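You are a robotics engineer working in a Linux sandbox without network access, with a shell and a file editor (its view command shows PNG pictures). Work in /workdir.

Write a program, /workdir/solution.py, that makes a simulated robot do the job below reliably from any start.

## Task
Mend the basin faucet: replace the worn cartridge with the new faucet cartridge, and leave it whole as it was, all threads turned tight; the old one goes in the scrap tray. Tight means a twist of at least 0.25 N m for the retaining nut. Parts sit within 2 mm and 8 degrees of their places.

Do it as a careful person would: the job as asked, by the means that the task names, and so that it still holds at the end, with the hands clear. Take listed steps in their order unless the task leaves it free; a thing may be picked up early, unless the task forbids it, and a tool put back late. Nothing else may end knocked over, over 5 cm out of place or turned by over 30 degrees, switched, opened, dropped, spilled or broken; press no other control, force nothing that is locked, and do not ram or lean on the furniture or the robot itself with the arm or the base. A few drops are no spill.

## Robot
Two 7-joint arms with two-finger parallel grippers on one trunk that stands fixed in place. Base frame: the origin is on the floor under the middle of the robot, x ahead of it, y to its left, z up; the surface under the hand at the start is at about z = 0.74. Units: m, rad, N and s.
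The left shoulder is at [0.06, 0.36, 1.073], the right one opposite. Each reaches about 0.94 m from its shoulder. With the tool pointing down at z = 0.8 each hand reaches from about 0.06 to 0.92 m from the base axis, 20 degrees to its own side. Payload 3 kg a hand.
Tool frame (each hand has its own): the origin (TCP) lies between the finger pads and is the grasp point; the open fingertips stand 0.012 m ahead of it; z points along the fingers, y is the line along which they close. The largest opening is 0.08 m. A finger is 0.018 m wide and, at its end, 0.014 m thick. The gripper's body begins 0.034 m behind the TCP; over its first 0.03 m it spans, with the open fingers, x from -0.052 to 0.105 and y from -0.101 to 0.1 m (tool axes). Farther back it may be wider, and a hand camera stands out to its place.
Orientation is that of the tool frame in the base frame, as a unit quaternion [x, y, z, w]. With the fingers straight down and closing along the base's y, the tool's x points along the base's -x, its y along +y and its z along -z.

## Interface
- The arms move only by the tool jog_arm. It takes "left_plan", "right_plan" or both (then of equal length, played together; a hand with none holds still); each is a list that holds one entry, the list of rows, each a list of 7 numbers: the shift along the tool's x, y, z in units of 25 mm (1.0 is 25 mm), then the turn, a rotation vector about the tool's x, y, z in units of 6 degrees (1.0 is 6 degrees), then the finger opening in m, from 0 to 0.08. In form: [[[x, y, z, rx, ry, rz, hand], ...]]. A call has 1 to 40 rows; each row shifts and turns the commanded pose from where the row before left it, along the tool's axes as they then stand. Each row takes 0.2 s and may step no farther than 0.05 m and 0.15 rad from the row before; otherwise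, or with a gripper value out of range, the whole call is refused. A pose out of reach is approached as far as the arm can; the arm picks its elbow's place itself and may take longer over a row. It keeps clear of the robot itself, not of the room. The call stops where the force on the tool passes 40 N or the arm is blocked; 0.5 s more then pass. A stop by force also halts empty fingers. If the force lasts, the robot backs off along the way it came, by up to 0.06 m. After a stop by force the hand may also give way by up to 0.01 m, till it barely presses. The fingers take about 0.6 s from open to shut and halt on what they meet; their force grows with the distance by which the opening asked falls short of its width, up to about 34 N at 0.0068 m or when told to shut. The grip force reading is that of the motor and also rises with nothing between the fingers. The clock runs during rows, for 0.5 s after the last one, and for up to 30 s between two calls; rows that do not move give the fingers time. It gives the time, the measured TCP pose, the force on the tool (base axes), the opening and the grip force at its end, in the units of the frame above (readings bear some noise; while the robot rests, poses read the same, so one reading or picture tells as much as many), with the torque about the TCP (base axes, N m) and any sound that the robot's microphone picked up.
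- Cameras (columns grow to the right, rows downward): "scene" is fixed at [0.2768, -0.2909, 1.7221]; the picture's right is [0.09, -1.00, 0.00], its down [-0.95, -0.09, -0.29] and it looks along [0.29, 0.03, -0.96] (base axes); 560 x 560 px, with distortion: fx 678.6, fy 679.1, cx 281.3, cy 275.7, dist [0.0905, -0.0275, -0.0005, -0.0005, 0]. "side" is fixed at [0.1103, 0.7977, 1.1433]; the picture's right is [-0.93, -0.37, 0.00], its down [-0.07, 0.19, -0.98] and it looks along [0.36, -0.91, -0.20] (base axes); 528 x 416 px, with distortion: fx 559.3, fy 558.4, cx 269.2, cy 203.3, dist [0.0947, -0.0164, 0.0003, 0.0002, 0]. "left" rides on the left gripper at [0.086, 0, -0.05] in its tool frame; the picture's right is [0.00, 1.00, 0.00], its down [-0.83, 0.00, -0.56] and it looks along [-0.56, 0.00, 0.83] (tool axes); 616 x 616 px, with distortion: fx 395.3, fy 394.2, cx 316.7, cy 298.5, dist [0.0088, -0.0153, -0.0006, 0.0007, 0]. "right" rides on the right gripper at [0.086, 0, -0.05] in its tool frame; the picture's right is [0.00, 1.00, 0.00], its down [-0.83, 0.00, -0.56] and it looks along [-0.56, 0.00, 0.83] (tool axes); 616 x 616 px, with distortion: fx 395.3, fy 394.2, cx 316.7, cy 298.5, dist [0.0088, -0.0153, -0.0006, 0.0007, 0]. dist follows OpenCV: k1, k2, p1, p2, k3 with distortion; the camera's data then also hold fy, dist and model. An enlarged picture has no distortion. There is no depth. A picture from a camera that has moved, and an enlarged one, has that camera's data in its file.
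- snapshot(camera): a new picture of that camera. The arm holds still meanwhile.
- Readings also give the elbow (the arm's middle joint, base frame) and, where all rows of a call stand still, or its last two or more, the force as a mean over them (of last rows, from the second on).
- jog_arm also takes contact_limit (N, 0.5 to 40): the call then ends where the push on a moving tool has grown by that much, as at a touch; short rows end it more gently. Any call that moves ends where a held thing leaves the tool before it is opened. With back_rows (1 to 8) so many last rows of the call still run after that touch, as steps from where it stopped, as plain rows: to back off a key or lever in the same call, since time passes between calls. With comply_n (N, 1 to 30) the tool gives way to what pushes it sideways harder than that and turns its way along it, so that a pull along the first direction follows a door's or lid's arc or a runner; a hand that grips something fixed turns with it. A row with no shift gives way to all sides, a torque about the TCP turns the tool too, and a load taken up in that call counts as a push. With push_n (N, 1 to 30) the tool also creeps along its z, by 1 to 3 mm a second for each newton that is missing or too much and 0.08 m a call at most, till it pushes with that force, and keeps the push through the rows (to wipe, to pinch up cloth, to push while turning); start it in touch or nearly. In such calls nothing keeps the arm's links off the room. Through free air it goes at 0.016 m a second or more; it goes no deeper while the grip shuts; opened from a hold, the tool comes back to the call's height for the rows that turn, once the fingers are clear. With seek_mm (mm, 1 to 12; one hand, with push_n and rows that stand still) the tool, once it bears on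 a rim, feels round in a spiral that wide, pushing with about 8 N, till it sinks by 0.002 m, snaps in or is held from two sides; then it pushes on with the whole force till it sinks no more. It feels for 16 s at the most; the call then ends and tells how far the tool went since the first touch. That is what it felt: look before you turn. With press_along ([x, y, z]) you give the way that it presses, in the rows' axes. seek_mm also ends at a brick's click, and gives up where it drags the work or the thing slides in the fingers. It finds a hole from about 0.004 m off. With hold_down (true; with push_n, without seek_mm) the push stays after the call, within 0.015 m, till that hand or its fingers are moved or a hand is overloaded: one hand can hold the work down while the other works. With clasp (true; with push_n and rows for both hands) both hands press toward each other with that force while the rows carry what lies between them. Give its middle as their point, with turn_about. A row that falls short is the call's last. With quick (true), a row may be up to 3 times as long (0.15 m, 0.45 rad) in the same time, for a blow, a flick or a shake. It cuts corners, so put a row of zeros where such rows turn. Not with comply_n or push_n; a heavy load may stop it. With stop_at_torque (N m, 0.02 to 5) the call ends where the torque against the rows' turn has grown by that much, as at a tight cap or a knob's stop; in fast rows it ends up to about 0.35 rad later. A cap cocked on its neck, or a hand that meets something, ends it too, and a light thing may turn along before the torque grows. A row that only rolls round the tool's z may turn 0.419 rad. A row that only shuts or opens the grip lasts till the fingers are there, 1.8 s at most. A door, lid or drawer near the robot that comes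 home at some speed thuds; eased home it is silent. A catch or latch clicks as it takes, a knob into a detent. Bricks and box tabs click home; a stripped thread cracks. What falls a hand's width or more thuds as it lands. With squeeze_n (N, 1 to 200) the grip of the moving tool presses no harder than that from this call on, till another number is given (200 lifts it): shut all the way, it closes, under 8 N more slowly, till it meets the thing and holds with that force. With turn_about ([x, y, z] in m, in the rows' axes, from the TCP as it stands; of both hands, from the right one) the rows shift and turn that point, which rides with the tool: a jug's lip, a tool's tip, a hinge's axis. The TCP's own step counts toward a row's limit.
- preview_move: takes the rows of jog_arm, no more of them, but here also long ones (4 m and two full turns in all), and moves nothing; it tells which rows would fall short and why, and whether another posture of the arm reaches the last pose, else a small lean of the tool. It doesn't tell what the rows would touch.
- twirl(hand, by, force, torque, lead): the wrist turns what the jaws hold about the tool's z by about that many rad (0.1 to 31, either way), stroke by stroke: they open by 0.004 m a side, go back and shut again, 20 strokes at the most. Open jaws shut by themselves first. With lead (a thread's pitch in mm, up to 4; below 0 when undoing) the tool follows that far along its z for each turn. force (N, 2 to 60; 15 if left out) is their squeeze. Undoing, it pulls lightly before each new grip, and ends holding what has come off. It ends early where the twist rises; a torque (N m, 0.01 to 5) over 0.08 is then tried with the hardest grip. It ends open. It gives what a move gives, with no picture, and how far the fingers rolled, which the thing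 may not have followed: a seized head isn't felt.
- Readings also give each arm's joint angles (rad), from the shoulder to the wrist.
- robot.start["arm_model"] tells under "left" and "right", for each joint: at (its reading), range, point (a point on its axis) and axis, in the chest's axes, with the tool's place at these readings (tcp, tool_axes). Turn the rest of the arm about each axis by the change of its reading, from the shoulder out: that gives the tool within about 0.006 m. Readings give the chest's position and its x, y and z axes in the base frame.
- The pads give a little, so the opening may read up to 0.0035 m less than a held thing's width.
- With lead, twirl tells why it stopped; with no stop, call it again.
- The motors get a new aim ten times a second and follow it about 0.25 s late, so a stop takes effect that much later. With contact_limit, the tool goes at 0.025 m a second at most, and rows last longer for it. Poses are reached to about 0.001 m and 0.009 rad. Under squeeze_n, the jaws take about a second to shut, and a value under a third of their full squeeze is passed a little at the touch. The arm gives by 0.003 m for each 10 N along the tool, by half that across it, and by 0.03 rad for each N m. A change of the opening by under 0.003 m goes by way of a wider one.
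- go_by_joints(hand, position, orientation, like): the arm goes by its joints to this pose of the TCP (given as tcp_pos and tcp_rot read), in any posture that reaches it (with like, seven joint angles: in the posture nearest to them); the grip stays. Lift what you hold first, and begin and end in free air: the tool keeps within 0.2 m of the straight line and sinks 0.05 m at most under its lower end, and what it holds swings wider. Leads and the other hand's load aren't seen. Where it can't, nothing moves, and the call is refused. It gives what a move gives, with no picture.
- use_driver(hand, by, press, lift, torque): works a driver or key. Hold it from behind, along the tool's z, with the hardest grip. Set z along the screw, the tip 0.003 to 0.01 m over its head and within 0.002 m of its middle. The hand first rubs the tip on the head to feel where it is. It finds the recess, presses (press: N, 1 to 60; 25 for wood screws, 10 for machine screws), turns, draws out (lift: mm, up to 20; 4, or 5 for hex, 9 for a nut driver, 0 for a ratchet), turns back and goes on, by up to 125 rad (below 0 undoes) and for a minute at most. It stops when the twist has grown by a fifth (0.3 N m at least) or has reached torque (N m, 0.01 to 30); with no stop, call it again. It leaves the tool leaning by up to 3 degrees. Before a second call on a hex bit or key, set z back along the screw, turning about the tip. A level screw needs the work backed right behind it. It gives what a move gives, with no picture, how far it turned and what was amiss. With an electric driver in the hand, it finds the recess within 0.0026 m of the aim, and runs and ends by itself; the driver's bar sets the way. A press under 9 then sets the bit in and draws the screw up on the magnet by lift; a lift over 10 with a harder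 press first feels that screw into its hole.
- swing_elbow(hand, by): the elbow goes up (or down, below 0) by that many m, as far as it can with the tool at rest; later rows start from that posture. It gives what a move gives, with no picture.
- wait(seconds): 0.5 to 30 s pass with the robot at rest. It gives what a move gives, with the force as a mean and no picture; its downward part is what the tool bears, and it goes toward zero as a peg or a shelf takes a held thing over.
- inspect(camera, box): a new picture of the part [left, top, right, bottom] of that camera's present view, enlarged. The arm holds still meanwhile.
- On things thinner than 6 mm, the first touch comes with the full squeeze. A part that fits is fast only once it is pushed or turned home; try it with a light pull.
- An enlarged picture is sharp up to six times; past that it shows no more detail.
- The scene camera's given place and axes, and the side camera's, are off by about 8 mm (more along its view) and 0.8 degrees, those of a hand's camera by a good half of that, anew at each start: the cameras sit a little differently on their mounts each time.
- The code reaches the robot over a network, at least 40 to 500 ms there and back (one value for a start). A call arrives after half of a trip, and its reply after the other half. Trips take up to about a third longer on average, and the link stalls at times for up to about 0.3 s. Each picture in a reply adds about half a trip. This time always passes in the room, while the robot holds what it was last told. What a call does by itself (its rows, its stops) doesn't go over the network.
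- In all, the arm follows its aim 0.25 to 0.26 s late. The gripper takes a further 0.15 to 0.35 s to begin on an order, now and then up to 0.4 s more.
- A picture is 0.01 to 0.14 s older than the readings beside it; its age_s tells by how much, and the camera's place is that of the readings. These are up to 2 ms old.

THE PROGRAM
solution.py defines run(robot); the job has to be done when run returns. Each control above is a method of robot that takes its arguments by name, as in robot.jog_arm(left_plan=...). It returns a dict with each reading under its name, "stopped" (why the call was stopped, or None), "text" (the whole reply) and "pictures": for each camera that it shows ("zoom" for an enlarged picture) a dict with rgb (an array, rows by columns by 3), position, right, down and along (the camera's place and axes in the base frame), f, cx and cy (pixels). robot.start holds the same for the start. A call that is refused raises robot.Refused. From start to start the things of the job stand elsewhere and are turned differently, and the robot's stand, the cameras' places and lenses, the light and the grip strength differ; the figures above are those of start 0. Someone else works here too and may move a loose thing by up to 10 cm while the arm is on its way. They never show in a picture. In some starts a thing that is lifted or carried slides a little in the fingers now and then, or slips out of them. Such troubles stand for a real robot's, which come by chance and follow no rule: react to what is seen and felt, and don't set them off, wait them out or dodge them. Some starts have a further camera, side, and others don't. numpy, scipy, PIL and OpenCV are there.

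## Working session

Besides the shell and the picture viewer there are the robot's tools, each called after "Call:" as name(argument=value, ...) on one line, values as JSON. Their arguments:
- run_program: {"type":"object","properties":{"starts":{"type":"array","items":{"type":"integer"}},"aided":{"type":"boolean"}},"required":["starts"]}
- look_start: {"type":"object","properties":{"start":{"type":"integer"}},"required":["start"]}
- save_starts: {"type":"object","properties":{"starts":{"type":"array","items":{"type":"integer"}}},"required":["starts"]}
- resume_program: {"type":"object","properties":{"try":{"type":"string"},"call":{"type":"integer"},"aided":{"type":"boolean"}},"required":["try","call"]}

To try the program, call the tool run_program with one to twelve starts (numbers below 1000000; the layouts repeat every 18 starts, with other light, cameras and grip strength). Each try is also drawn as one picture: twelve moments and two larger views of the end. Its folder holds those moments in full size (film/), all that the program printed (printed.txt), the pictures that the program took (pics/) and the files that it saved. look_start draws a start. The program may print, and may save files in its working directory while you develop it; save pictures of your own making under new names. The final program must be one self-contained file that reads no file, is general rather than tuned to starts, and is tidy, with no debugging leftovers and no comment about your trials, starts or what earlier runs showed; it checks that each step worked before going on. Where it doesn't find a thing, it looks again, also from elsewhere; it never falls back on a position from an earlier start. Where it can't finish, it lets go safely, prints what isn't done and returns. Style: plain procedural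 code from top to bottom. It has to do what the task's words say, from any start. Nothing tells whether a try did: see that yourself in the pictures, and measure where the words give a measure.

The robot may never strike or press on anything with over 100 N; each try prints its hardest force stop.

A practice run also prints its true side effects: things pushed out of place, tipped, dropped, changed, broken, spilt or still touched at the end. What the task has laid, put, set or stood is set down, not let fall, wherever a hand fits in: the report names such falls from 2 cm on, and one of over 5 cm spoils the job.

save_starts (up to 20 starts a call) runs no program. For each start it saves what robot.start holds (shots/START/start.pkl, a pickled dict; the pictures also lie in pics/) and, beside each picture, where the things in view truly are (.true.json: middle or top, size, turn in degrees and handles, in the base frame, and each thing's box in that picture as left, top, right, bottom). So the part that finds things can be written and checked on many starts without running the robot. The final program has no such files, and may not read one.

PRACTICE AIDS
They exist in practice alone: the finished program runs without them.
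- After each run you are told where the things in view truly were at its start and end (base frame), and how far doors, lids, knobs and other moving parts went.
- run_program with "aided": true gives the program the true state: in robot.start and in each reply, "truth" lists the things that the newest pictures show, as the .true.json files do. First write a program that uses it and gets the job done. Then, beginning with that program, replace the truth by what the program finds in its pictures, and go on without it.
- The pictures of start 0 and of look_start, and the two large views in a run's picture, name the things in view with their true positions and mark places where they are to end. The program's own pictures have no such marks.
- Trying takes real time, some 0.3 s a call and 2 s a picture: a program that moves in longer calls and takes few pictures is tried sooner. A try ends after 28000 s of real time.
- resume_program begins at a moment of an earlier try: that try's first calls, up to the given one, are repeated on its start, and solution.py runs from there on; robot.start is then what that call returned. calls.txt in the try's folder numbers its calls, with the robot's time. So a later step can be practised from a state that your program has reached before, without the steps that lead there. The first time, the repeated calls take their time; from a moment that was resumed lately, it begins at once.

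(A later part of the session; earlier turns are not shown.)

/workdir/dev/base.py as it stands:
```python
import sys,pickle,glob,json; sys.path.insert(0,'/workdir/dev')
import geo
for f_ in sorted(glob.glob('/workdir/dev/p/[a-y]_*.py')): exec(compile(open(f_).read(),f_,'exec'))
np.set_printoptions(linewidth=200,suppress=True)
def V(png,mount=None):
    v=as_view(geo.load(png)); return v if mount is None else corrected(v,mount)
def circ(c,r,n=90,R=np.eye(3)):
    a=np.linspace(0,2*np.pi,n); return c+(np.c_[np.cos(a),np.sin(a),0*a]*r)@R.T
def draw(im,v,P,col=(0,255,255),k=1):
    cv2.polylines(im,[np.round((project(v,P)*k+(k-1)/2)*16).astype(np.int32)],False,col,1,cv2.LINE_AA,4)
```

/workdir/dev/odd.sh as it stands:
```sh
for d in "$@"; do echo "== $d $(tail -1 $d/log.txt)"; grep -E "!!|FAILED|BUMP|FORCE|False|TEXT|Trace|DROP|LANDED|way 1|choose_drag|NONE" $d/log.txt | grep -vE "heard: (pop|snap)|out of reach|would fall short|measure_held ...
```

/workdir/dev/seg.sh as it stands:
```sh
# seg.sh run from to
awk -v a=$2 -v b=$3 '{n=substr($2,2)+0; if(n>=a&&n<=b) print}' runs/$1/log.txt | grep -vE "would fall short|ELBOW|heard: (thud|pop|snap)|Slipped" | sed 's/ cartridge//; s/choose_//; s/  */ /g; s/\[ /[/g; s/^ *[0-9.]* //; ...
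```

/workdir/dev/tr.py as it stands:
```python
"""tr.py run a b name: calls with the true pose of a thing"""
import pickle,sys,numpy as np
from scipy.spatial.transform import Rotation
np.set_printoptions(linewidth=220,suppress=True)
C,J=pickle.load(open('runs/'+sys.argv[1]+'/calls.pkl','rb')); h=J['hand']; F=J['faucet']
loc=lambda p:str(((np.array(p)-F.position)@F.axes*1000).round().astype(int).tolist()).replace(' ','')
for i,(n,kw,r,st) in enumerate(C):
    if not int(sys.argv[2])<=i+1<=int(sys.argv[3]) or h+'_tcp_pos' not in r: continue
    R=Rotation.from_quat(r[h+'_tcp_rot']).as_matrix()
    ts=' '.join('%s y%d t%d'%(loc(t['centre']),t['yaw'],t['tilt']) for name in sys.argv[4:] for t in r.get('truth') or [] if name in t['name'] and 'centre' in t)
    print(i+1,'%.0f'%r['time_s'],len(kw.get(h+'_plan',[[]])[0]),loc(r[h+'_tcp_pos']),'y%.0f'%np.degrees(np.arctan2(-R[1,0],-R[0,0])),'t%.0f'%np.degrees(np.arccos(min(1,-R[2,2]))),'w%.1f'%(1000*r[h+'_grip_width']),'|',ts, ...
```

Call:
run_program(starts=[284,285,286,287,288,289,290,291,292,293,294,295], aided=true)

```text
start 284: the program ran to its end; ended at 597 s after 243 calls; force stops 0; side effects: tap lever on the floor; picture: runs/053_start284/film.png
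truly, at the start (base frame, m): faucet cartridge middle [0.434, -0.18, 0.773], turned -111.0 degrees; retaining nut middle [0.54, -0.32, 0.839], turned -90.0 degrees; faucet lever middle [0.509, -0.32, 0.88], turned -90.0 degrees; worn cartridge middle [0.538, -0.32, 0.843], turned -90.0 degrees; scrap tray top [0.575, -0.13, 0.744], turned -87.0 degrees; number zero tile middle [0.425, 0.017, 0.789], turned -90.0 degrees; number three tile middle [0.425, 0.058, 0.789], turned -90.0 degrees; number nine tile middle [0.425, 0.099, 0.789], turned -90.0 degrees; number one tile middle [0.425, 0.14, 0.789], turned -90.0 degrees; number six tile middle [0.425, 0.181, 0.789], turned -90.0 degrees; scrap tray middle [0.575, -0.13, 0.757], turned -87.0 degrees; tile holder middle [0.425, 0.14, 0.754], turned -90.0 degrees; number zero tile middle [0.425, 0.222, 0.789], turned -90.0 degrees; oak number board middle [0.55, 0.14, 0.757], turned -90.0 degrees; leaflet middle [0.769, -0.346, 0.873], turned -88.0 degrees
truly, at the end (base frame, m): faucet cartridge middle [0.434, -0.181, 0.773], turned -111.0 degrees; retaining nut middle [0.54, -0.32, 0.839], turned -90.0 degrees; faucet lever middle [0.26, -0.214, 0.017], turned -165.0 degrees; worn cartridge middle [0.538, -0.32, 0.843], turned -90.0 degrees; scrap tray top [0.575, -0.13, 0.744], turned -87.0 degrees; oak number board middle [0.55, 0.14, 0.757], turned -90.0 degrees; number one tile middle [0.425, 0.14, 0.789], turned -90.0 degrees; number six tile middle [0.425, 0.181, 0.789], turned -90.0 degrees; number nine tile middle [0.425, 0.099, 0.789], turned -90.0 degrees; number zero tile middle [0.425, 0.222, 0.789], turned -90.0 degrees; number three tile middle [0.425, 0.058, 0.789], turned -90.0 degrees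; number eight tile middle [0.425, 0.263, 0.789], turned -90.0 degrees; tile holder middle [0.425, 0.14, 0.754], turned -90.0 degrees; number zero tile middle [0.424, 0.017, 0.789], turned -90.0 degrees; scrap tray middle [0.575, -0.13, 0.757], turned -87.0 degrees
Stopped: GiveUp("the fingers can't get at the lever")
Not done: take the lever off; take the nut off; put the worn cartridge in the scrap tray; put the new cartridge in; screw the nut tight; press the lever on

start 285: the program ran to its end; ended at 597 s after 250 calls; force stops 0; side effects: none; picture: runs/053_start285/film.png
truly, at the start (base frame, m): faucet cartridge middle [0.542, -0.157, 0.773], turned -107.0 degrees; retaining nut middle [0.64, -0.32, 0.839], turned -90.0 degrees; faucet lever middle [0.609, -0.32, 0.88], turned -90.0 degrees; worn cartridge middle [0.638, -0.32, 0.843], turned -90.0 degrees; scrap tray top [0.675, -0.13, 0.744], turned -87.0 degrees; number three tile middle [0.525, 0.058, 0.789], turned -90.0 degrees; number zero tile middle [0.525, 0.017, 0.789], turned -90.0 degrees; number nine tile middle [0.525, 0.099, 0.789], turned -90.0 degrees; number one tile middle [0.525, 0.14, 0.789], turned -90.0 degrees; number six tile middle [0.525, 0.181, 0.789], turned -90.0 degrees; tile holder middle [0.525, 0.14, 0.754], turned -90.0 degrees; number zero tile middle [0.525, 0.222, 0.789], turned -90.0 degrees; number eight tile middle [0.525, 0.263, 0.789], turned -90.0 degrees; oak number board middle [0.65, 0.14, 0.757], turned -90.0 degrees; scrap tray middle [0.675, -0.13, 0.757], turned -87.0 degrees; measuring jug middle [0.22, -0.773, 1.02], turned 180.0 degrees
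truly, at the end (base frame, m): faucet cartridge middle [0.638, -0.32, 0.843], turned -90.0 degrees; retaining nut middle [0.64, -0.32, 0.839], turned -95.0 degrees; faucet lever middle [0.609, -0.32, 0.88], turned -90.0 degrees; worn cartridge middle [0.674, -0.129, 0.777], turned -95.0 degrees; scrap tray top [0.675, -0.13, 0.744], turned -87.0 degrees; leaflet middle [0.858, -0.193, 0.873], turned -90.0 degrees; scrap tray middle [0.675, -0.13, 0.757], turned -87.0 degrees; number six tile middle [0.525, 0.181, 0.789], turned -90.0 degrees; number one tile middle [0.525, 0.14, 0.789], turned -90.0 degrees; number zero tile middle [0.525, 0.222, 0.789], turned -90.0 degrees; number nine tile middle [0.525, 0.099, 0.789], turned -90.0 degrees; number zero tile middle [0.525, 0.017, 0.789], turned -90.0 degrees; number eight tile middle [0.525, 0.263, 0.789], turned -90.0 degrees; number three tile middle [0.525, 0.058, 0.789], turned -90.0 degrees; tile holder middle [0.525, 0.14, 0.754], turned -90.0 degrees

start 286: the program ran to its end; ended at 526 s after 244 calls; force stops 0; side effects: none; picture: runs/053_start286/film.png
truly, at the start (base frame, m): faucet cartridge middle [0.468, -0.193, 0.773], turned 168.0 degrees; retaining nut middle [0.64, -0.32, 0.839], turned -90.0 degrees; faucet lever middle [0.609, -0.32, 0.88], turned -90.0 degrees; worn cartridge middle [0.638, -0.32, 0.843], turned -90.0 degrees; scrap tray top [0.623, -0.132, 0.744], turned -89.0 degrees; number zero tile middle [0.525, 0.017, 0.789], turned -90.0 degrees; number three tile middle [0.525, 0.058, 0.789], turned -90.0 degrees; number nine tile middle [0.525, 0.099, 0.789], turned -90.0 degrees; number one tile middle [0.525, 0.14, 0.789], turned -90.0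 degrees; number six tile middle [0.525, 0.181, 0.789], turned -90.0 degrees; tile holder middle [0.525, 0.14, 0.754], turned -90.0 degrees; scrap tray middle [0.623, -0.132, 0.757], turned -89.0 degrees; number zero tile middle [0.525, 0.222, 0.789], turned -90.0 degrees; number eight tile middle [0.525, 0.263, 0.789], turned -90.0 degrees; oak number board middle [0.65, 0.14, 0.757], turned -90.0 degrees
truly, at the end (base frame, m): faucet cartridge middle [0.638, -0.32, 0.843], turned -90.0 degrees; retaining nut middle [0.64, -0.32, 0.839], turned -75.0 degrees; faucet lever middle [0.609, -0.32, 0.88], turned -90.0 degrees; worn cartridge middle [0.622, -0.131, 0.777], turned -93.0 degrees; scrap tray top [0.623, -0.132, 0.744], turned -89.0 degrees; leaflet middle [0.818, -0.422, 0.873], turned -91.0 degrees; scrap tray middle [0.623, -0.132, 0.757], turned -89.0 degrees; number zero tile middle [0.525, 0.017, 0.789], turned -90.0 degrees; number nine tile middle [0.525, 0.099, 0.789], turned -90.0 degrees; number one tile middle [0.525, 0.14, 0.789], turned -90.0 degrees; number three tile middle [0.525, 0.058, 0.789], turned -90.0 degrees; number six tile middle [0.525, 0.181, 0.789], turned -90.0 degrees

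start 287: the program ran to its end; ended at 766 s after 328 calls; force stops 0; side effects: none; picture: runs/053_start287/film.png
truly, at the start (base frame, m): faucet cartridge middle [0.471, -0.378, 0.773], turned 175.0 degrees; retaining nut middle [0.54, -0.32, 0.839], turned -90.0 degrees; faucet lever middle [0.509, -0.32, 0.88], turned -90.0 degrees; worn cartridge middle [0.538, -0.32, 0.843], turned -90.0 degrees; scrap tray top [0.575, -0.13, 0.744], turned -87.0 degrees; scrap tray middle [0.575, -0.13, 0.757], turned -87.0 degrees; number zero tile middle [0.425, 0.017, 0.789], turned -90.0 degrees; number three tile middle [0.425, 0.058, 0.789], turned -90.0 degrees; leaflet middle [0.775, -0.224, 0.873], turned -93.0 degrees; number nine tile middle [0.425, 0.099, 0.789], turned -90.0 degrees; oak number board middle [0.55, 0.14, 0.757], turned -90.0 degrees; number one tile middle [0.425, 0.14, 0.789], turned -90.0 degrees; number six tile middle [0.425, 0.181, 0.789], turned -90.0 degrees; tile holder middle [0.425, 0.14, 0.754], turned -90.0 degrees; measuring jug middle [0.12, -0.773, 1.02], turned 180.0 degrees; number zero tile middle [0.425, 0.222, 0.789], turned -90.0 degrees
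truly, at the end (base frame, m): faucet cartridge middle [0.539, -0.32, 0.843], turned -90.0 degrees; retaining nut middle [0.54, -0.32, 0.839], turned -87.0 degrees; faucet lever middle [0.509, -0.32, 0.88], turned -90.0 degrees; worn cartridge middle [0.576, -0.129, 0.777], turned -95.0 degrees; scrap tray top [0.575, -0.13, 0.744], turned -87.0 degrees; leaflet middle [0.775, -0.224, 0.873], turned -93.0 degrees; scrap tray middle [0.575, -0.13, 0.757], turned -87.0 degrees; number six tile middle [0.425, 0.181, 0.789], turned -90.0 degrees; number one tile middle [0.425, 0.14, 0.789], turned -90.0 degrees; number zero tile middle [0.425, 0.222, 0.789], turned -90.0 degrees; number nine tile middle [0.425, 0.099, 0.789], turned -90.0 degrees; number eight tile middle [0.425, 0.263, 0.789], turned -90.0 degrees; number three tile middle [0.425, 0.058, 0.789], turned -90.0 degrees; number zero tile middle [0.425, 0.017, 0.789], turned -90.0 degrees; tile holder middle [0.425, 0.14, 0.754], turned -90.0 degrees

start 288: the program ran to its end; ended at 560 s after 254 calls; force stops 2, the hardest at 40 N; side effects: none; picture: runs/053_start288/film.png
truly, at the start (base frame, m): faucet cartridge middle [0.546, -0.277, 0.773], turned -152.0 degrees; retaining nut middle [0.64, -0.32, 0.839], turned -90.0 degrees; faucet lever middle [0.609, -0.32, 0.88], turned -90.0 degrees; worn cartridge middle [0.638, -0.32, 0.843], turned -90.0 degrees; scrap tray top [0.554, -0.123, 0.744], turned -123.0 degrees; number zero tile middle [0.525, 0.017, 0.789], turned -90.0 degrees; number three tile middle [0.525, 0.058, 0.789], turned -90.0 degrees; number nine tile middle [0.525, 0.099, 0.789], turned -90.0 degrees; number one tile middle [0.525, 0.14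, 0.789], turned -90.0 degrees; scrap tray middle [0.554, -0.123, 0.757], turned -123.0 degrees; number six tile middle [0.525, 0.181, 0.789], turned -90.0 degrees; tile holder middle [0.525, 0.14, 0.754], turned -90.0 degrees; number zero tile middle [0.525, 0.222, 0.789], turned -90.0 degrees; measuring jug middle [0.22, -0.773, 1.02], turned 180.0 degrees; number eight tile middle [0.525, 0.263, 0.789], turned -90.0 degrees; oak number board middle [0.65, 0.14, 0.757], turned -90.0 degrees
truly, at the end (base frame, m): faucet cartridge middle [0.638, -0.321, 0.843], turned -91.0 degrees; retaining nut middle [0.64, -0.32, 0.839], turned -74.0 degrees; faucet lever middle [0.609, -0.32, 0.88], turned -90.0 degrees; worn cartridge middle [0.551, -0.124, 0.777], turned -87.0 degrees; scrap tray top [0.554, -0.123, 0.744], turned -123.0 degrees; leaflet middle [0.834, -0.388, 0.873], turned -95.0 degrees; scrap tray middle [0.554, -0.123, 0.757], turned -123.0 degrees; number zero tile middle [0.525, 0.017, 0.789], turned -90.0 degrees; number nine tile middle [0.525, 0.099, 0.789], turned -90.0 degrees; number one tile middle [0.525, 0.14, 0.789], turned -90.0 degrees; number three tile middle [0.525, 0.058, 0.789], turned -90.0 degrees; number six tile middle [0.525, 0.181, 0.789], turned -90.0 degrees

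start 289: the program ran to its end; ended at 645 s after 286 calls; force stops 1, the hardest at 40 N; side effects: none; picture: runs/053_start289/film.png
truly, at the start (base frame, m): faucet cartridge middle [0.685, 0.191, 0.773], turned 175.0 degrees; retaining nut middle [0.75, 0.297, 0.839], turned -45.0 degrees; faucet lever middle [0.728, 0.275, 0.88], turned -45.0 degrees; worn cartridge middle [0.748, 0.296, 0.843], turned -45.0 degrees; scrap tray top [0.64, 0.456, 0.744], turned -42.0 degrees; number zero tile middle [0.43, 0.454, 0.789], turned -45.0 degrees; number three tile middle [0.401, 0.483, 0.789], turned -45.0 degrees; number nine tile middle [0.372, 0.512, 0.789], turned -45.0 degrees; number one tile middle [0.343, 0.541, 0.789], turned -45.0 degrees; number six tile middle [0.314, 0.57, 0.789], turned -45.0 degrees; tile holder middle [0.343, 0.541, 0.754], turned -45.0 degrees; number zero tile middle [0.285, 0.599, 0.789], turned -45.0 degrees; oak number board middle [0.431, 0.629, 0.757], turned -45.0 degrees; scrap tray middle [0.64, 0.456, 0.757], turned -42.0 degrees; number eight tile middle [0.256, 0.628, 0.789], turned -45.0 degrees
truly, at the end (base frame, m): faucet cartridge middle [0.748, 0.296, 0.843], turned -46.0 degrees; retaining nut middle [0.75, 0.297, 0.839], turned -36.0 degrees; faucet lever middle [0.728, 0.275, 0.88], turned -45.0 degrees; worn cartridge middle [0.641, 0.454, 0.777], turned -43.0 degrees; scrap tray top [0.64, 0.456, 0.744], turned -42.0 degrees; leaflet middle [0.931, 0.456, 0.873], turned -44.0 degrees; scrap tray middle [0.64, 0.456, 0.757], turned -42.0 degrees; number zero tile middle [0.43, 0.454, 0.789], turned -45.0 degrees

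start 290: the program ran to its end; ended at 603 s after 270 calls; force stops 0; side effects: none; picture: runs/053_start290/film.png
truly, at the start (base frame, m): faucet cartridge middle [0.463, -0.182, 0.773], turned -138.0 degrees; retaining nut middle [0.64, -0.32, 0.839], turned -90.0 degrees; faucet lever middle [0.609, -0.32, 0.88], turned -90.0 degrees; worn cartridge middle [0.638, -0.32, 0.843], turned -90.0 degrees; scrap tray top [0.675, -0.13, 0.744], turned -87.0 degrees; number zero tile middle [0.525, 0.017, 0.789], turned -90.0 degrees; number three tile middle [0.525, 0.058, 0.789], turned -90.0 degrees; number nine tile middle [0.525, 0.099, 0.789], turned -90.0 degrees; number one tile middle [0.525, 0.14, 0.789], turned -90.0 degrees; number six tile middle [0.525, 0.181, 0.789], turned -90.0 degrees; tile holder middle [0.525, 0.14, 0.754], turned -90.0 degrees; number zero tile middle [0.525, 0.222, 0.789], turned -90.0 degrees; number eight tile middle [0.525, 0.263, 0.789], turned -90.0 degrees; oak number board middle [0.65, 0.14, 0.757], turned -90.0 degrees; scrap tray middle [0.675, -0.13, 0.757], turned -87.0 degrees
truly, at the end (base frame, m): faucet cartridge middle [0.638, -0.321, 0.843], turned -90.0 degrees; retaining nut middle [0.64, -0.32, 0.839], turned -86.0 degrees; faucet lever middle [0.609, -0.32, 0.88], turned -91.0 degrees; worn cartridge middle [0.677, -0.131, 0.777], turned -94.0 degrees; scrap tray top [0.675, -0.13, 0.744], turned -87.0 degrees; leaflet middle [0.876, -0.365, 0.873], turned -92.0 degrees; scrap tray middle [0.675, -0.13, 0.757], turned -87.0 degrees; number one tile middle [0.525, 0.14, 0.789], turned -90.0 degrees; number six tile middle [0.525, 0.181, 0.789], turned -90.0 degrees;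 number nine tile middle [0.525, 0.099, 0.789], turned -90.0 degrees; number zero tile middle [0.525, 0.017, 0.789], turned -90.0 degrees; number zero tile middle [0.525, 0.222, 0.789], turned -90.0 degrees; number three tile middle [0.525, 0.058, 0.789], turned -90.0 degrees; number eight tile middle [0.525, 0.263, 0.789], turned -90.0 degrees

start 291: the program ran to its end; ended at 578 s after 272 calls; force stops 0; side effects: none; picture: runs/053_start291/film.png
truly, at the start (base frame, m): faucet cartridge middle [0.535, -0.375, 0.773], turned -171.0 degrees; retaining nut middle [0.64, -0.32, 0.839], turned -90.0 degrees; faucet lever middle [0.609, -0.32, 0.88], turned -90.0 degrees; worn cartridge middle [0.638, -0.32, 0.843], turned -90.0 degrees; scrap tray top [0.643, -0.144, 0.744], turned 81.0 degrees; measuring jug middle [0.22, -0.773, 1.02], turned 180.0 degrees; number zero tile middle [0.525, 0.017, 0.789], turned -90.0 degrees; number three tile middle [0.525, 0.058, 0.789], turned -90.0 degrees; number nine tile middle [0.525, 0.099, 0.789], turned -90.0 degrees; number one tile middle [0.525, 0.14, 0.789], turned -90.0 degrees
truly, at the end (base frame, m): faucet cartridge middle [0.638, -0.32, 0.843], turned -90.0 degrees; retaining nut middle [0.64, -0.32, 0.839], turned -60.0 degrees; faucet lever middle [0.609, -0.32, 0.88], turned -90.0 degrees; worn cartridge middle [0.643, -0.144, 0.777], turned -94.0 degrees; scrap tray top [0.643, -0.144, 0.744], turned 81.0 degrees; leaflet middle [0.857, -0.236, 0.873], turned -89.0 degrees; scrap tray middle [0.643, -0.144, 0.757], turned 81.0 degrees; number zero tile middle [0.525, 0.017, 0.789], turned -90.0 degrees

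start 292: the program ran to its end; ended at 605 s after 262 calls; force stops 0; side effects: none; picture: runs/053_start292/film.png
truly, at the start (base frame, m): faucet cartridge middle [0.463, -0.22, 0.773], turned 121.0 degrees; retaining nut middle [0.64, -0.32, 0.839], turned -90.0 degrees; faucet lever middle [0.609, -0.32, 0.88], turned -90.0 degrees; worn cartridge middle [0.638, -0.32, 0.843], turned -90.0 degrees; scrap tray top [0.591, -0.144, 0.744], turned -75.0 degrees; number zero tile middle [0.525, 0.017, 0.789], turned -90.0 degrees; number three tile middle [0.525, 0.058, 0.789], turned -90.0 degrees; number nine tile middle [0.525, 0.099, 0.789], turned -90.0 degrees; measuring jug middle [0.22, -0.773, 1.02], turned 180.0 degrees; number one tile middle [0.525, 0.14, 0.789], turned -90.0 degrees; number six tile middle [0.525, 0.181, 0.789], turned -90.0 degrees; tile holder middle [0.525, 0.14, 0.754], turned -90.0 degrees
truly, at the end (base frame, m): faucet cartridge middle [0.638, -0.321, 0.843], turned -90.0 degrees; retaining nut middle [0.64, -0.32, 0.839], turned -74.0 degrees; faucet lever middle [0.609, -0.32, 0.88], turned -90.0 degrees; worn cartridge middle [0.589, -0.143, 0.777], turned -95.0 degrees; scrap tray top [0.591, -0.144, 0.744], turned -75.0 degrees; leaflet middle [0.816, -0.253, 0.873], turned -100.0 degrees; scrap tray middle [0.591, -0.144, 0.757], turned -75.0 degrees; number zero tile middle [0.525, 0.017, 0.789], turned -90.0 degrees

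start 293: the program ran to its end; ended at 1026 s after 358 calls; force stops 0; side effects: none; picture: runs/053_start293/film.png
truly, at the start (base frame, m): faucet cartridge middle [0.426, -0.095, 0.773], turned -133.0 degrees; retaining nut middle [0.59, -0.32, 0.839], turned -90.0 degrees; faucet lever middle [0.559, -0.32, 0.88], turned -90.0 degrees; worn cartridge middle [0.588, -0.32, 0.843], turned -90.0 degrees; scrap tray top [0.58, -0.132, 0.744], turned 124.0 degrees; number zero tile middle [0.475, 0.017, 0.789], turned -90.0 degrees; number three tile middle [0.475, 0.058, 0.789], turned -90.0 degrees; number nine tile middle [0.475, 0.099, 0.789], turned -90.0 degrees; oak number board middle [0.6, 0.14, 0.757], turned -90.0 degrees; scrap tray middle [0.58, -0.132, 0.757], turned 124.0 degrees; number one tile middle [0.475, 0.14, 0.789], turned -90.0 degrees; number six tile middle [0.475, 0.181, 0.789], turned -90.0 degrees; leaflet middle [0.796, -0.243, 0.873], turned -88.0 degrees; tile holder middle [0.475, 0.14, 0.754], turned -90.0 degrees; number zero tile middle [0.475, 0.222, 0.789], turned -90.0 degrees; number eight tile middle [0.475, 0.263, 0.789], turned -90.0 degrees
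truly, at the end (base frame, m): faucet cartridge middle [0.485, -0.321, 0.756], turned -73.0 degrees; retaining nut middle [0.461, -0.22, 0.752], turned 171.0 degrees; faucet lever middle [0.505, -0.437, 0.756], turned -24.0 degrees; worn cartridge middle [0.581, -0.131, 0.777], turned -94.0 degrees; scrap tray top [0.58, -0.132, 0.744], turned 124.0 degrees; leaflet middle [0.796, -0.243, 0.873], turned -88.0 degrees; scrap tray middle [0.58, -0.132, 0.757], turned 124.0 degrees; number six tile middle [0.475, 0.181, 0.789], turned -90.0 degrees; number zero tile middle [0.475, 0.222, 0.789], turned -90.0 degrees; number one tile middle [0.475, 0.14, 0.789], turned -90.0 degrees; number eight tile middle [0.475, 0.263, 0.789], turned -90.0 degrees; number nine tile middle [0.475, 0.099, 0.789], turned -90.0 degrees; number three tile middle [0.475, 0.058, 0.789], turned -90.0 degrees; number zero tile middle [0.475, 0.017, 0.789], turned -90.0 degrees; tile holder middle [0.475, 0.14, 0.754], turned -90.0 degrees
Stopped: GiveUp('the new cartridge was not found')
Not done: put the new cartridge in; screw the nut tight; press the lever on

start 294: the program ran to its end; ended at 597 s after 287 calls; force stops 0; side effects: none; picture: runs/053_start294/film.png
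truly, at the start (base frame, m): faucet cartridge middle [0.405, -0.22, 0.773], turned 171.0 degrees; retaining nut middle [0.54, -0.32, 0.839], turned -90.0 degrees; faucet lever middle [0.509, -0.32, 0.88], turned -90.0 degrees; worn cartridge middle [0.538, -0.32, 0.843], turned -90.0 degrees; scrap tray top [0.575, -0.13, 0.744], turned -87.0 degrees; number zero tile middle [0.425, 0.017, 0.789], turned -90.0 degrees; number three tile middle [0.425, 0.058, 0.789], turned -90.0 degrees; number nine tile middle [0.425, 0.099, 0.789], turned -90.0 degrees; number one tile middle [0.425, 0.14, 0.789], turned -90.0 degrees; measuring jug middle [0.12, -0.773, 1.02], turned 180.0 degrees; number six tile middle [0.425, 0.181, 0.789], turned -90.0 degrees; tile holder middle [0.425, 0.14, 0.754], turned -90.0 degrees; number zero tile middle [0.425, 0.222, 0.789], turned -90.0 degrees
truly, at the end (base frame, m): faucet cartridge middle [0.539, -0.32, 0.843], turned -90.0 degrees; retaining nut middle [0.54, -0.32, 0.839], turned -69.0 degrees; faucet lever middle [0.509, -0.32, 0.88], turned -90.0 degrees; worn cartridge middle [0.574, -0.13, 0.777], turned -91.0 degrees; scrap tray top [0.575, -0.13, 0.744], turned -87.0 degrees; leaflet middle [0.781, -0.284, 0.873], turned -94.0 degrees; scrap tray middle [0.575, -0.13, 0.757], turned -87.0 degrees; number nine tile middle [0.425, 0.099, 0.789], turned -90.0 degrees; number three tile middle [0.425, 0.058, 0.789], turned -90.0 degrees; number one tile middle [0.425, 0.14, 0.789], turned -90.0 degrees; number zero tile middle [0.425, 0.017, 0.789], turned -90.0 degrees; number six tile middle [0.425, 0.181, 0.789], turned -90.0 degrees; number zero tile middle [0.425, 0.222, 0.789], turned -90.0 degrees; number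 eight tile middle [0.425, 0.263, 0.789], turned -90.0 degrees; tile holder middle [0.425, 0.14, 0.754], turned -90.0 degrees

start 295: the program ran to its end; ended at 660 s after 285 calls; force stops 0; side effects: none; picture: runs/053_start295/film.png
truly, at the start (base frame, m): faucet cartridge middle [0.72, -0.043, 0.773], turned 144.0 degrees; retaining nut middle [0.74, -0.32, 0.839], turned -90.0 degrees; faucet lever middle [0.709, -0.32, 0.88], turned -90.0 degrees; worn cartridge middle [0.738, -0.32, 0.843], turned -90.0 degrees; scrap tray top [0.607, -0.226, 0.744], turned 84.0 degrees; measuring jug middle [0.32, -0.773, 1.02], turned 180.0 degrees; number three tile middle [0.625, 0.058, 0.789], turned -90.0 degrees; number zero tile middle [0.625, 0.017, 0.789], turned -90.0 degrees; scrap tray middle [0.607, -0.226, 0.757], turned 84.0 degrees; number nine tile middle [0.625, 0.099, 0.789], turned -90.0 degrees; number one tile middle [0.625, 0.14, 0.789], turned -90.0 degrees
truly, at the end (base frame, m): faucet cartridge middle [0.739, -0.32, 0.843], turned -90.0 degrees; retaining nut middle [0.74, -0.32, 0.839], turned 53.0 degrees; faucet lever middle [0.709, -0.32, 0.88], turned -91.0 degrees; worn cartridge middle [0.607, -0.225, 0.777], turned -86.0 degrees; scrap tray top [0.607, -0.226, 0.744], turned 84.0 degrees; leaflet middle [0.944, -0.338, 0.873], turned -81.0 degrees; scrap tray middle [0.607, -0.226, 0.757], turned 84.0 degrees; number zero tile middle [0.625, 0.017, 0.789], turned -90.0 degrees
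```

```bash
cd /workdir && sh dev/odd.sh runs/053_* | head -80
```

```text
== runs/053_start284  596.5 #243 END
#61 check_place False lever at [70.8 90. 6.5] y67 t21 ERR [2.5 2.5 11.2] y-0.3 truetilt 21
#61 take_loose FAILED
#75 check_place False lever at [70.7 89.8 6.2] y67 t21 ERR [2.7 2.7 10.9] y-0.3 truetilt 21
#75 take_loose FAILED
#102 !! glide Slipped()
#119 glide BUMP the arm was blocked (forearm on something outside); the commanded pose is now t
#194 glide BUMP : the force on the tool changed by as much as was asked; the commanded pose now 
#198 set_down FAILED
#200 glide BUMP : the force on the tool changed by as much as was asked; the commanded pose now 
#217 take_loose FAILED
#228 take_loose FAILED
#241 grip NONE
#241 !! drag GiveUp("the fingers can't get at the lever")
#241 !! take_loose GiveUp("the fingers can't get at the lever")
#241 !! bring GiveUp("the fingers can't get at the lever")
Stopped: GiveUp("the fingers can't get at the lever")
Not done: take the lever off; take the nut off; put the worn cartridge in the scrap tray; put the new cartridge in; screw the nut tight; press the lever on
== runs/053_start285  596.7 #250 END
== runs/053_start286  525.8 #244 END
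== runs/053_start287  765.7 #328 END
#134 check_place False new at [69.2 60.1 0. ] y-95 t0 ERR [82.5 -39.3 -0. ] y-2.8 truetilt 0
#134 take_loose FAILED
#237 !! glide Slipped()
#237 !! lower_into_place Slipped()
#254 lower_into_place False
#275 lower_into_place False
== runs/053_start288  560.3 #254 END
#59 FORCE stopped in row 1 (right hand): the force on the tool passed its limit at 40 N (t
#170 FORCE stopped in row 19 (right hand): the force on the tool passed its limit at 40 N (
== runs/053_start289  644.6 #286 END
#40 !! glide Slipped()
#131 grip yaw 85 pitch 17 way 1 cost 1.47
#141 lower_into_place False
#237 grip NONE
#238 drag at [0.048 -0.104 0.039] yaw -10 pitch 0 way [0.043 -0.042 0. ]
#241 FORCE stopped in row 15 (left hand): the force on the tool passed its limit at 40 N (t
#242 take_loose FAILED
== runs/053_start290  603.1 #270 END
== runs/053_start291  577.9 #272 END
== runs/053_start292  605.0 #262 END
== runs/053_start293 1026.4 #358 END
#137 !! glide Slipped()
#137 !! lower_into_place Slipped()
#145 grip NONE
#148 drag at [0.08 -0.049 0.041] yaw -70 pitch 29 way [0.083 0.035 0. ]
#153 take_loose FAILED
#160 grip yaw 117 pitch -29 way 1 cost 3.23
#169 take_loose FAILED
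#174 grip NONE
#176 drag at [0.082 -0.034 0.038] yaw 85 pitch -40 way [-0.011 -0.028 0. ]
#181 take_loose FAILED
#185 grip NONE
#186 drag at [0.084 -0.034 0.041] yaw -87 pitch 29 way [0.09 0.001 0. ]
#191 take_loose FAILED
#196 grip NONE
#198 drag at [0.079 -0.033 0.038] yaw 85 pitch -40 way [-0.011 -0.028 0. ]
#203 take_loose FAILED
#207 grip NONE
#208 drag at [0.093 -0.03 0.041] yaw -87 pitch 29 way [0.09 0.001 0. ]
#212 take_loose FAILED
#217 grip NONE
#218 drag at [0.081 -0.031 0.041] yaw -87 pitch 29 way [0.03 0. 0. ]
#223 take_loose FAILED
#227 grip NONE
#228 drag at [0.081 -0.031 0.041] yaw -87 pitch 29 way [0.028 -0.011 0. ]
#233 take_loose FAILED
#263 grip NONE
#264 drag at [0.082 -0.031 0.042] yaw -87 pitch 29 way [0.083 -0.034 0. ]
#269 take_loose FAILED
#299 grip NONE
#301 drag at [0.08 -0.031 0.04 ] yaw 85 pitch -40 way [-0.03 -0. 0. ]
#306 take_loose FAILED
#332 grip yaw 103 pitch -34 way 1 cost 3.70
#340 take_loose FAILED
#356 !! find GiveUp('the new was not found')
#356 !! bring GiveUp('the new was not found')
Stopped: GiveUp('the new cartridge was not found')
Not done: put the new cartridge in; screw the nut tight; press the lever on
== runs/053_start294  597.1 #287 END
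```

```bash
cd /workdir && sh dev/seg.sh 053_start284 30 250 135; python dev/tr.py 053_start284 36 62 lever
```

```text
#31 find new at [104.5 -138.8 0. ] y-21 t0 ERR [0.5 -0.6 -0. ] y-0.3 T0
#37 set_down [0.072 0.088 0.012] yaw 66 pitch 0
#42 measure_held True lever at [71.2 88.7 23.6] y67 t1 ERR [0.2 -0.3 -0.7] y-0.4 T0 inhand [0.3 0. 6. ]
#56 find lever at [70.8 90. 6.5] y67 t21 ERR [2.5 2.5 11.2] y-0.3 T21
#57 grip yaw 70 pitch 0 way 0 cost 1.26
#61 check_place False lever at [70.8 90. 6.5] y67 t21 ERR [2.5 2.5 11.2] y-0.3 T21
#61 take_loose FAILED
#71 find lever at [70.7 89.8 6.2] y67 t21 ERR [2.7 2.7 10.9] y-0.3 T21
#72 grip yaw 70 pitch -23 way 0 cost 1.34
#75 check_place False lever at [70.7 89.8 6.2] y67 t21 ERR [2.7 2.7 10.9] y-0.3 T21
#75 take_loose FAILED
#85 find lever at [70.8 89.8 6.1] y67 t21 ERR [2.6 2.6 10.8] y-0.3 T21
#86 grip yaw -110 pitch 0 way 0 cost 1.38
#90 check_place True lever at [70.6 90. 6.1] y67 t21 ERR [2.8 2.4 10.8] y-0.1 T21
#96 check_place True lever at [72. 89. 6.1] y71 t21 ERR [2.4 3. 9.8] y1.8 T20
#101 set_down [0.178 0.086 0.025] yaw -104 pitch 17
#111 find lever at [131.9 49. 25.7] y-26 t176 ERR [56.6 -28.3 29.4] y179.9 T175
#117 grip yaw -86 pitch -17 way 0 cost 3.49
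#119 glide BUMP the arm was blocked (forearm on something outside); the commanded pose is now t
#124 check_place True lever at [131.9 49. 25.7] y-26 t176 ERR [56.6 -28.3 29.4] y179.9 T175
#128 check_place True lever at [132.2 49. 25.7] y-26 t176 ERR [54.9 -31.3 29.4] y-178.1 T172
#130 set_down [0.136 0.08 0.029] yaw 46 pitch -11
#132 measure_held False lever at [136.1 80.7 74.9] y107 t175 inhand [0.9 0.3 -1.8]
#139 find lever at [137.2 80.6 25.7] y105 t176 ERR [-15.7 60.6 29.4] y179.9 T175
#142 grip yaw 75 pitch 0 way 0 cost 3.42
#144 check_place True lever at [137.2 80.6 25.7] y105 t176 ERR [-15.7 60.6 29.4] y179.9 T175
#148 check_place True lever at [137.5 80.5 25.7] y105 t176 ERR [-16. 60.7 29.4] y179.9 T175
#150 set_down [0.168 -0.113 0.028] yaw 56 pitch 6
#152 measure_held False lever at [169.8 -109.9 55.7] y87 t177 inhand [1.6 0.2 -5.5]
#160 find lever at [168.4 -111.4 25.7] y87 t176 ERR [4.5 62.8 29.4] y180.0 T175
#162 grip yaw -3 pitch 29 way 0 cost 2.84
#165 check_place True lever at [168.4 -111.4 25.7] y87 t176 ERR [4.5 62.8 29.4] y180.0 T175
#169 check_place True lever at [168.5 -110.1 25.7] y87 t176 ERR [4.4 62.4 29.4] y180.0 T175
#171 set_down [0.086 0.137 0.022] yaw -4 pitch -57
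#173 measure_held False lever at [88.9 136.8 124.8] y86 t94 inhand [1.1 0.3 1.5]
#181 find lever at [85.2 140. 21. ] y0 t90 ERR [-13.7 33.8 19.7] y6.9 T91
#183 grip yaw -0 pitch 29 way 0 cost 1.25
#185 check_place True lever at [85.2 140. 21. ] y0 t90 ERR [-13.7 33.8 19.7] y6.9 T91
#190 check_place True lever at [85.2 139.4 21. ] y0 t90 ERR [-13.7 34.4 19.7] y6.9 T91
#192 set_down [0.139 -0.289 0.015] yaw -44 pitch -52
#194 glide BUMP : the force on the tool changed by as much as was asked; the commanded pose now 
#195 measure_held False lever at [145.1 -294. 46.6] y39 t10 inhand [-0.1 0. 9.8]
#196 measure_held False lever at [144.4 -295. 46.3] y39 t10 inhand [-0.1 0. 9.8]
#198 set_down FAILED
#199 set_down [0.184 -0.229 0.015] yaw -14 pitch -52
#200 glide BUMP : the force on the tool changed by as much as was asked; the commanded pose now 
#201 measure_held False lever at [177.8 -251.5 56.3] y60 t10 inhand [-0.1 0. 9.8]
#202 measure_held False lever at [190.9 -231.5 51.5] y69 t10 inhand [-0.1 0. 9.8]
#211 find lever at [123.1 -330.7 25.7] y-117 t176 ERR [150.1 254.8 764.4] y-42.4 T95
#212 grip yaw 33 pitch 17 way 0 cost 3.47
#214 check_place True lever at [123.1 -330.7 25.7] y-117 t176 ERR [150.1 254.8 764.4] y-42.4 T95
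#217 take_loose FAILED
#221 find lever at [123.7 -331.3 25.7] y-118 t176 ERR [149.4 255.4 764.4] y-43.0 T95
#223 grip yaw 62 pitch 29 way 0 cost 3.52
#225 check_place True lever at [123.7 -331.3 25.7] y-118 t176 ERR [149.4 255.4 764.4] y-43.0 T95
#228 take_loose FAILED
#235 TEXT ['right hand out of reach, approached as far as the arm can: row 4 (row 4: the arm is stretched; short by 0.008 m and 0.0 rad
#236 TEXT ['right hand out of reach, approached as far as the arm can: row 2 (row 2: the arm is stretched; short by 0.012 m and 0.0 rad
#238 TEXT ['right hand out of reach, approached as far as the arm can: row 2 (row 2: the arm is stretched; short by 0.01 m and 0.0 rad)
#241 find lever at [1. -476.2 21. ] y8 t90 ERR [272.7 399.9 759.7] y82.4 T95
#241 grip NONE
#241 !! drag GiveUp("the fingers can't get at the lever")
#241 !! take_loose GiveUp("the fingers can't get at the lever")
#241 !! bring GiveUp("the fingers can't get at the lever")
#243 TEXT ['right hand out of reach, approached as far as the arm can: row 2 (row 2: the arm is stretched; short by 0.022 m and 0.0 rad
#243 END
36 84 6 [1,0,156] y-0 t0 w41.4 | [32,0,166] y-90 t0 
38 100 0 [0,0,155] y-0 t0 w41.4 | [31,0,166] y-90 t0 
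39 107 23 [50,63,129] y47 t1 w41.4 | [72,86,140] y-43 t0 
40 114 22 [71,88,30] y66 t1 w41.4 | [83,117,40] y-23 t0 
43 118 8 [69,88,16] y66 t1 w41.4 | [81,117,26] y-23 t0 
44 119 1 [69,88,15] y66 t1 w63.5 | [85,121,11] y-23 t21 
45 121 7 [72,89,61] y66 t1 w63.5 | [85,121,11] y-23 t21 
46 124 14 [19,52,184] y37 t20 w79.8 | [85,121,11] y-23 t21 
50 127 0 [18,51,184] y37 t20 w79.8 | [85,121,11] y-23 t21 
51 132 18 [31,139,98] y-44 t20 w79.8 | [85,121,11] y-23 t21 
54 137 21 [77,97,65] y67 t0 w79.8 | [85,121,11] y-23 t21 
58 140 0 [77,97,65] y67 t0 w79.8 | [85,121,11] y-23 t21 
59 143 9 [89,130,50] y69 t0 w42.9 | [85,121,11] y-23 t21 
62 147 14 [22,53,183] y37 t20 w79.6 | [85,121,11] y-23 t21 
```

View /workdir/runs/053_start284/film.png

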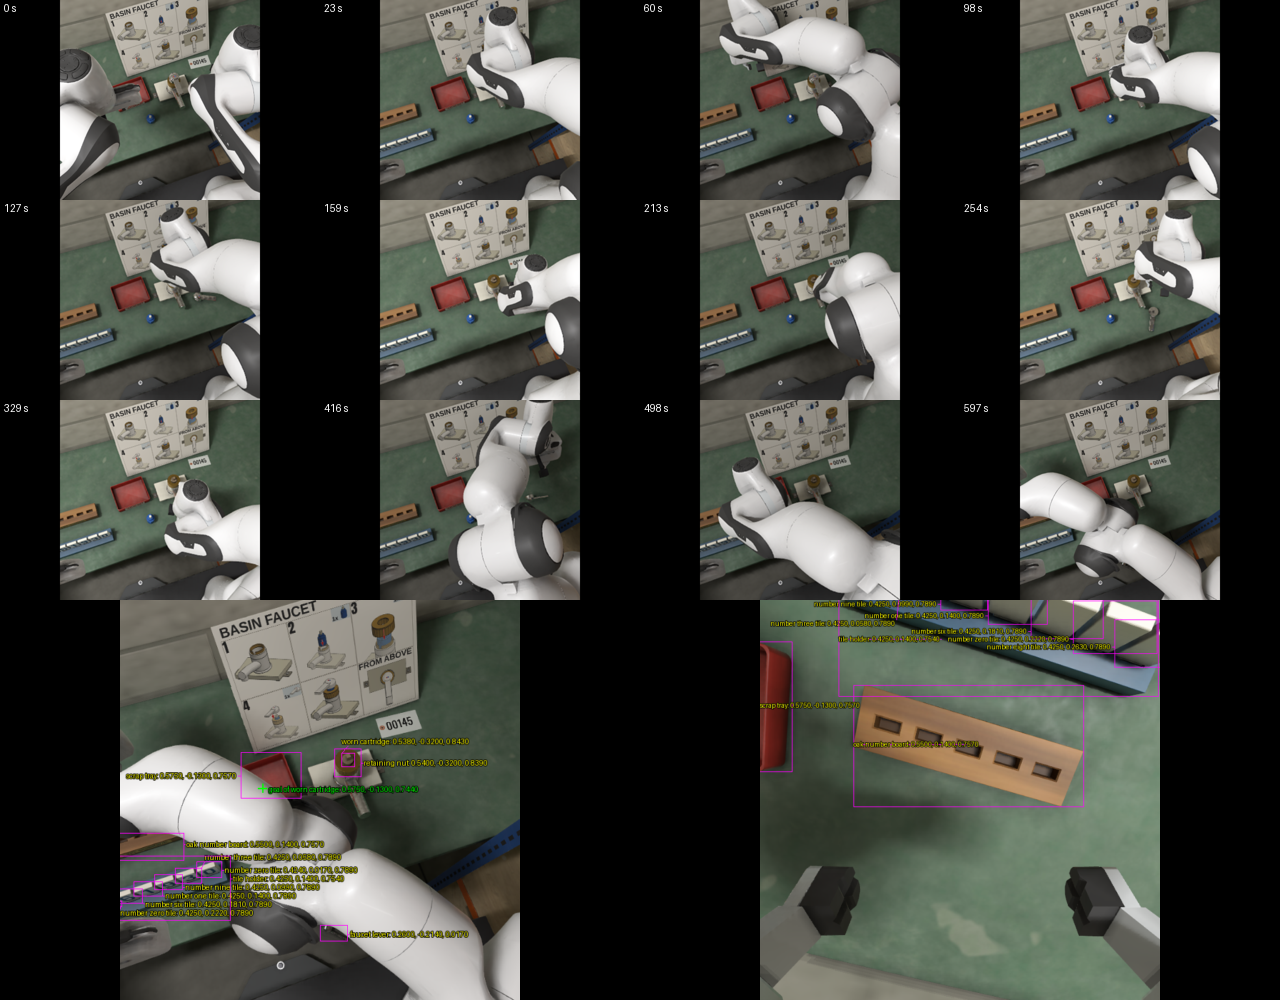

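```bash
cd /workdir && python dev/tr.py 053_start284 86 104 lever; python dev/tr.py 053_start284 183 206 lever; grep -hE "find lever at .* t(1[5-9]|2[0-9]) " runs/04[3-9]*/log.txt runs/05*/log.txt | wc -l; grep -lE "find lever at .* t(1[5-9]|2[0-9]) " runs/04[3-9]*/log.txt runs/05*/log.txt; ls -d runs/04[3-9]* runs/05* | wc -l; cat dev/ds.py | head -30; ls dev
```

```text
87 190 36 [90,131,48] y-110 t0 w42.5 | [85,121,11] y-23 t21 
91 192 1 [90,131,48] y-110 t0 w42.5 | [85,121,11] y-23 t21 
92 194 9 [89,130,16] y-110 t0 w42.5 | [85,121,11] y-23 t21 
93 196 1 [89,130,16] y-110 t0 w22.0 | [85,121,12] y-21 t20 
97 199 4 [90,130,31] y-110 t0 w22.0 | [86,121,27] y-21 t20 
102 218 22 [137,107,75] y-107 t9 w12.8 | [161,34,12] y64 t175 row 12: the held thing left the tool
103 219 1 [137,107,75] y-107 t9 w42.7 | [161,34,12] y64 t175 
104 221 5 [136,107,95] y-107 t9 w42.7 | [161,34,12] y64 t175 
184 431 16 [89,139,63] y-0 t29 w64.0 | [102,170,17] y-97 t91 
186 432 1 [89,139,63] y-0 t29 w64.0 | [102,170,17] y-97 t91 
187 433 1 [90,140,63] y-0 t29 w64.0 | [102,170,17] y-97 t91 
188 435 9 [90,140,30] y-0 t29 w64.0 | [102,170,17] y-97 t91 
189 437 1 [90,139,30] y-0 t29 w41.0 | [102,170,17] y-97 t91 
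191 439 3 [90,141,43] y-0 t29 w41.0 | [102,172,30] y-97 t91 
193 460 40 [114,-80,108] y-20 t15 w41.0 | [142,-58,103] y-40 t50 
194 473 40 [140,-287,42] y-43 t52 w41.0 | [171,-275,52] y-50 t11 row 40: the force on the tool change
195 474 4 [140,-289,53] y-43 t52 w41.0 | [171,-276,62] y-50 t11 
196 476 3 [139,-290,52] y-44 t52 w41.0 | [170,-277,62] y-50 t11 
197 477 18 [139,-289,49] y-44 t52 w41.0 | [170,-277,59] y-50 t11 row 4: the force on the tool changed
198 479 5 [138,-290,70] y-44 t52 w41.0 | [170,-278,80] y-50 t11 
200 484 16 [169,-247,53] y-22 t51 w41.0 | [194,-225,63] y-30 t11 row 11: the force on the tool change
201 485 4 [171,-249,63] y-23 t51 w41.0 | [196,-226,72] y-29 t11 
202 487 6 [183,-230,58] y-14 t52 w41.0 | [205,-203,68] y-20 t11 
203 492 21 [186,-229,27] y-14 t52 w41.0 | [207,-202,37] y-20 t11 row 18: the force on the tool change
204 493 1 [186,-229,27] y-14 t52 w62.9 | [283,-242,-357] y-59 t115 
205 495 7 [151,-221,57] y-14 t52 w62.9 | [280,-105,-723] y-165 t95 
206 498 14 [132,-227,185] y-4 t20 w80.0 | [280,-105,-723] y-165 t95 
9
runs/047_start225/log.txt
runs/047_start231/log.txt
runs/047_start234/log.txt
runs/049_start251/log.txt
runs/053_start284/log.txt
runs/053_start289/log.txt
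89
exec(open('/workdir/dev/base.py').read())
NAMES={"lever":"faucet lever","nut":"retaining nut","new cartridge":"faucet cartridge","worn cartridge":"worn cartridge","scrap tray":"scrap tray"}
def truth(r,name):
    for t in r.get('truth',[]):
        if t['name']==NAMES[name] and 'centre' in t:
            axes=turned(UP*np.radians(t['yaw']-(0 if name=='scrap tray' else 90)))
            off={"lever":[0.031,0,0.0157],"nut":[0,0,0.012],"scrap tray":[0,0,0.0175]}.get(name,[0.0015,0,0.033])
            return np.array(t['centre'])-axes@off,axes,t['tilt']
def load_run(run):
    C,J=pickle.load(open(run+'/calls.pkl','rb')); out=[]
    for i,(n,kw,r,st) in enumerate(C):
        for c,p in (r.get('pictures') or {}).items():
            if n in('snapshot','inspect'):
                p=dict(p); p['rgb']=cv2.imdecode(p['rgb'],1); v=as_view(p)
                if kw.get('camera')==J['hand']: v=corrected(v,J['mount'])
                out.append(SimpleNamespace(i=i+1,cam=kw.get('camera'),kind=n,view=v,reply=r,state=st))
    return out,J
def job_of(J,s):
    job=SimpleNamespace(**J); fa=J['faucet']; make_things(job); job.faucet=fa; job.last=s.state['last']; job.held=None
    job.robot=SimpleNamespace(snapshot=lambda camera:None)
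    half = reading(job, "grip_width") / 2
    fingers = [block((-x, x), (side * (half + inner), side * (half + outer)), zs) for side in (-1, 1)
               for x, inner, outer, zs in ((0.0105, 0, 0.017, (-0.034, 0.0135)), (0.016, 0.005, 0.045, (-0.05, -0.008)))]
    s.view.hidden = shadow(s.view,placed(fingers, *tool_pose(job)))
    for it in job.parts+[job.tray]: it.position,it.axes=s.state['things'][it.name]
    job.held=part_of(job,s.state['held']) if s.state['held'] else None; job.in_hand=s.state['in_hand']
    return job
def part_of(job,name): return [p for p in job.parts+[job.tray] if p.name==name][0]
def show(view,mask,solids,screens=(),k=1):
    im=view.rgb[:,:,::-1].copy(); im=np.uint8(255*(im/255.)**0.7)
base.py
calls.py
cyc.sh
ds.py
e1.py
e2.py
e3.py
e4.py
e5.py
e6.py
e7.py
e8.py
ed.py
fake.py
geo.py
lg.sh
lib0.py
locked_048.py
mapview.py
mk.sh
mkres.py
mont.py
mount0.npy
odd.sh
p
p_v1
p_v2
p_v3
p_v4
p_v5
p_v6
p_v7
per.sh
pics.py
seg.sh
sol_aided1.py
t_brown.py
t_cal.py
t_col.py
t_dim.py
t_dots.py
t_face.py
t_glare.py
t_grip.py
t_hand.py
t_ik.py
t_lever.py
t_map.py
t_park.py
t_perch.py
t_spot.py
tr.py
x_aided1.py
x_aidlib.py
x_drop.py
x_elbow.py
x_nut.py
x_perch.py
x_pos.py
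x_pos2.py
x_probe.py
x_seek.py
x_stick.py
x_torture.py
z_dev.py
```

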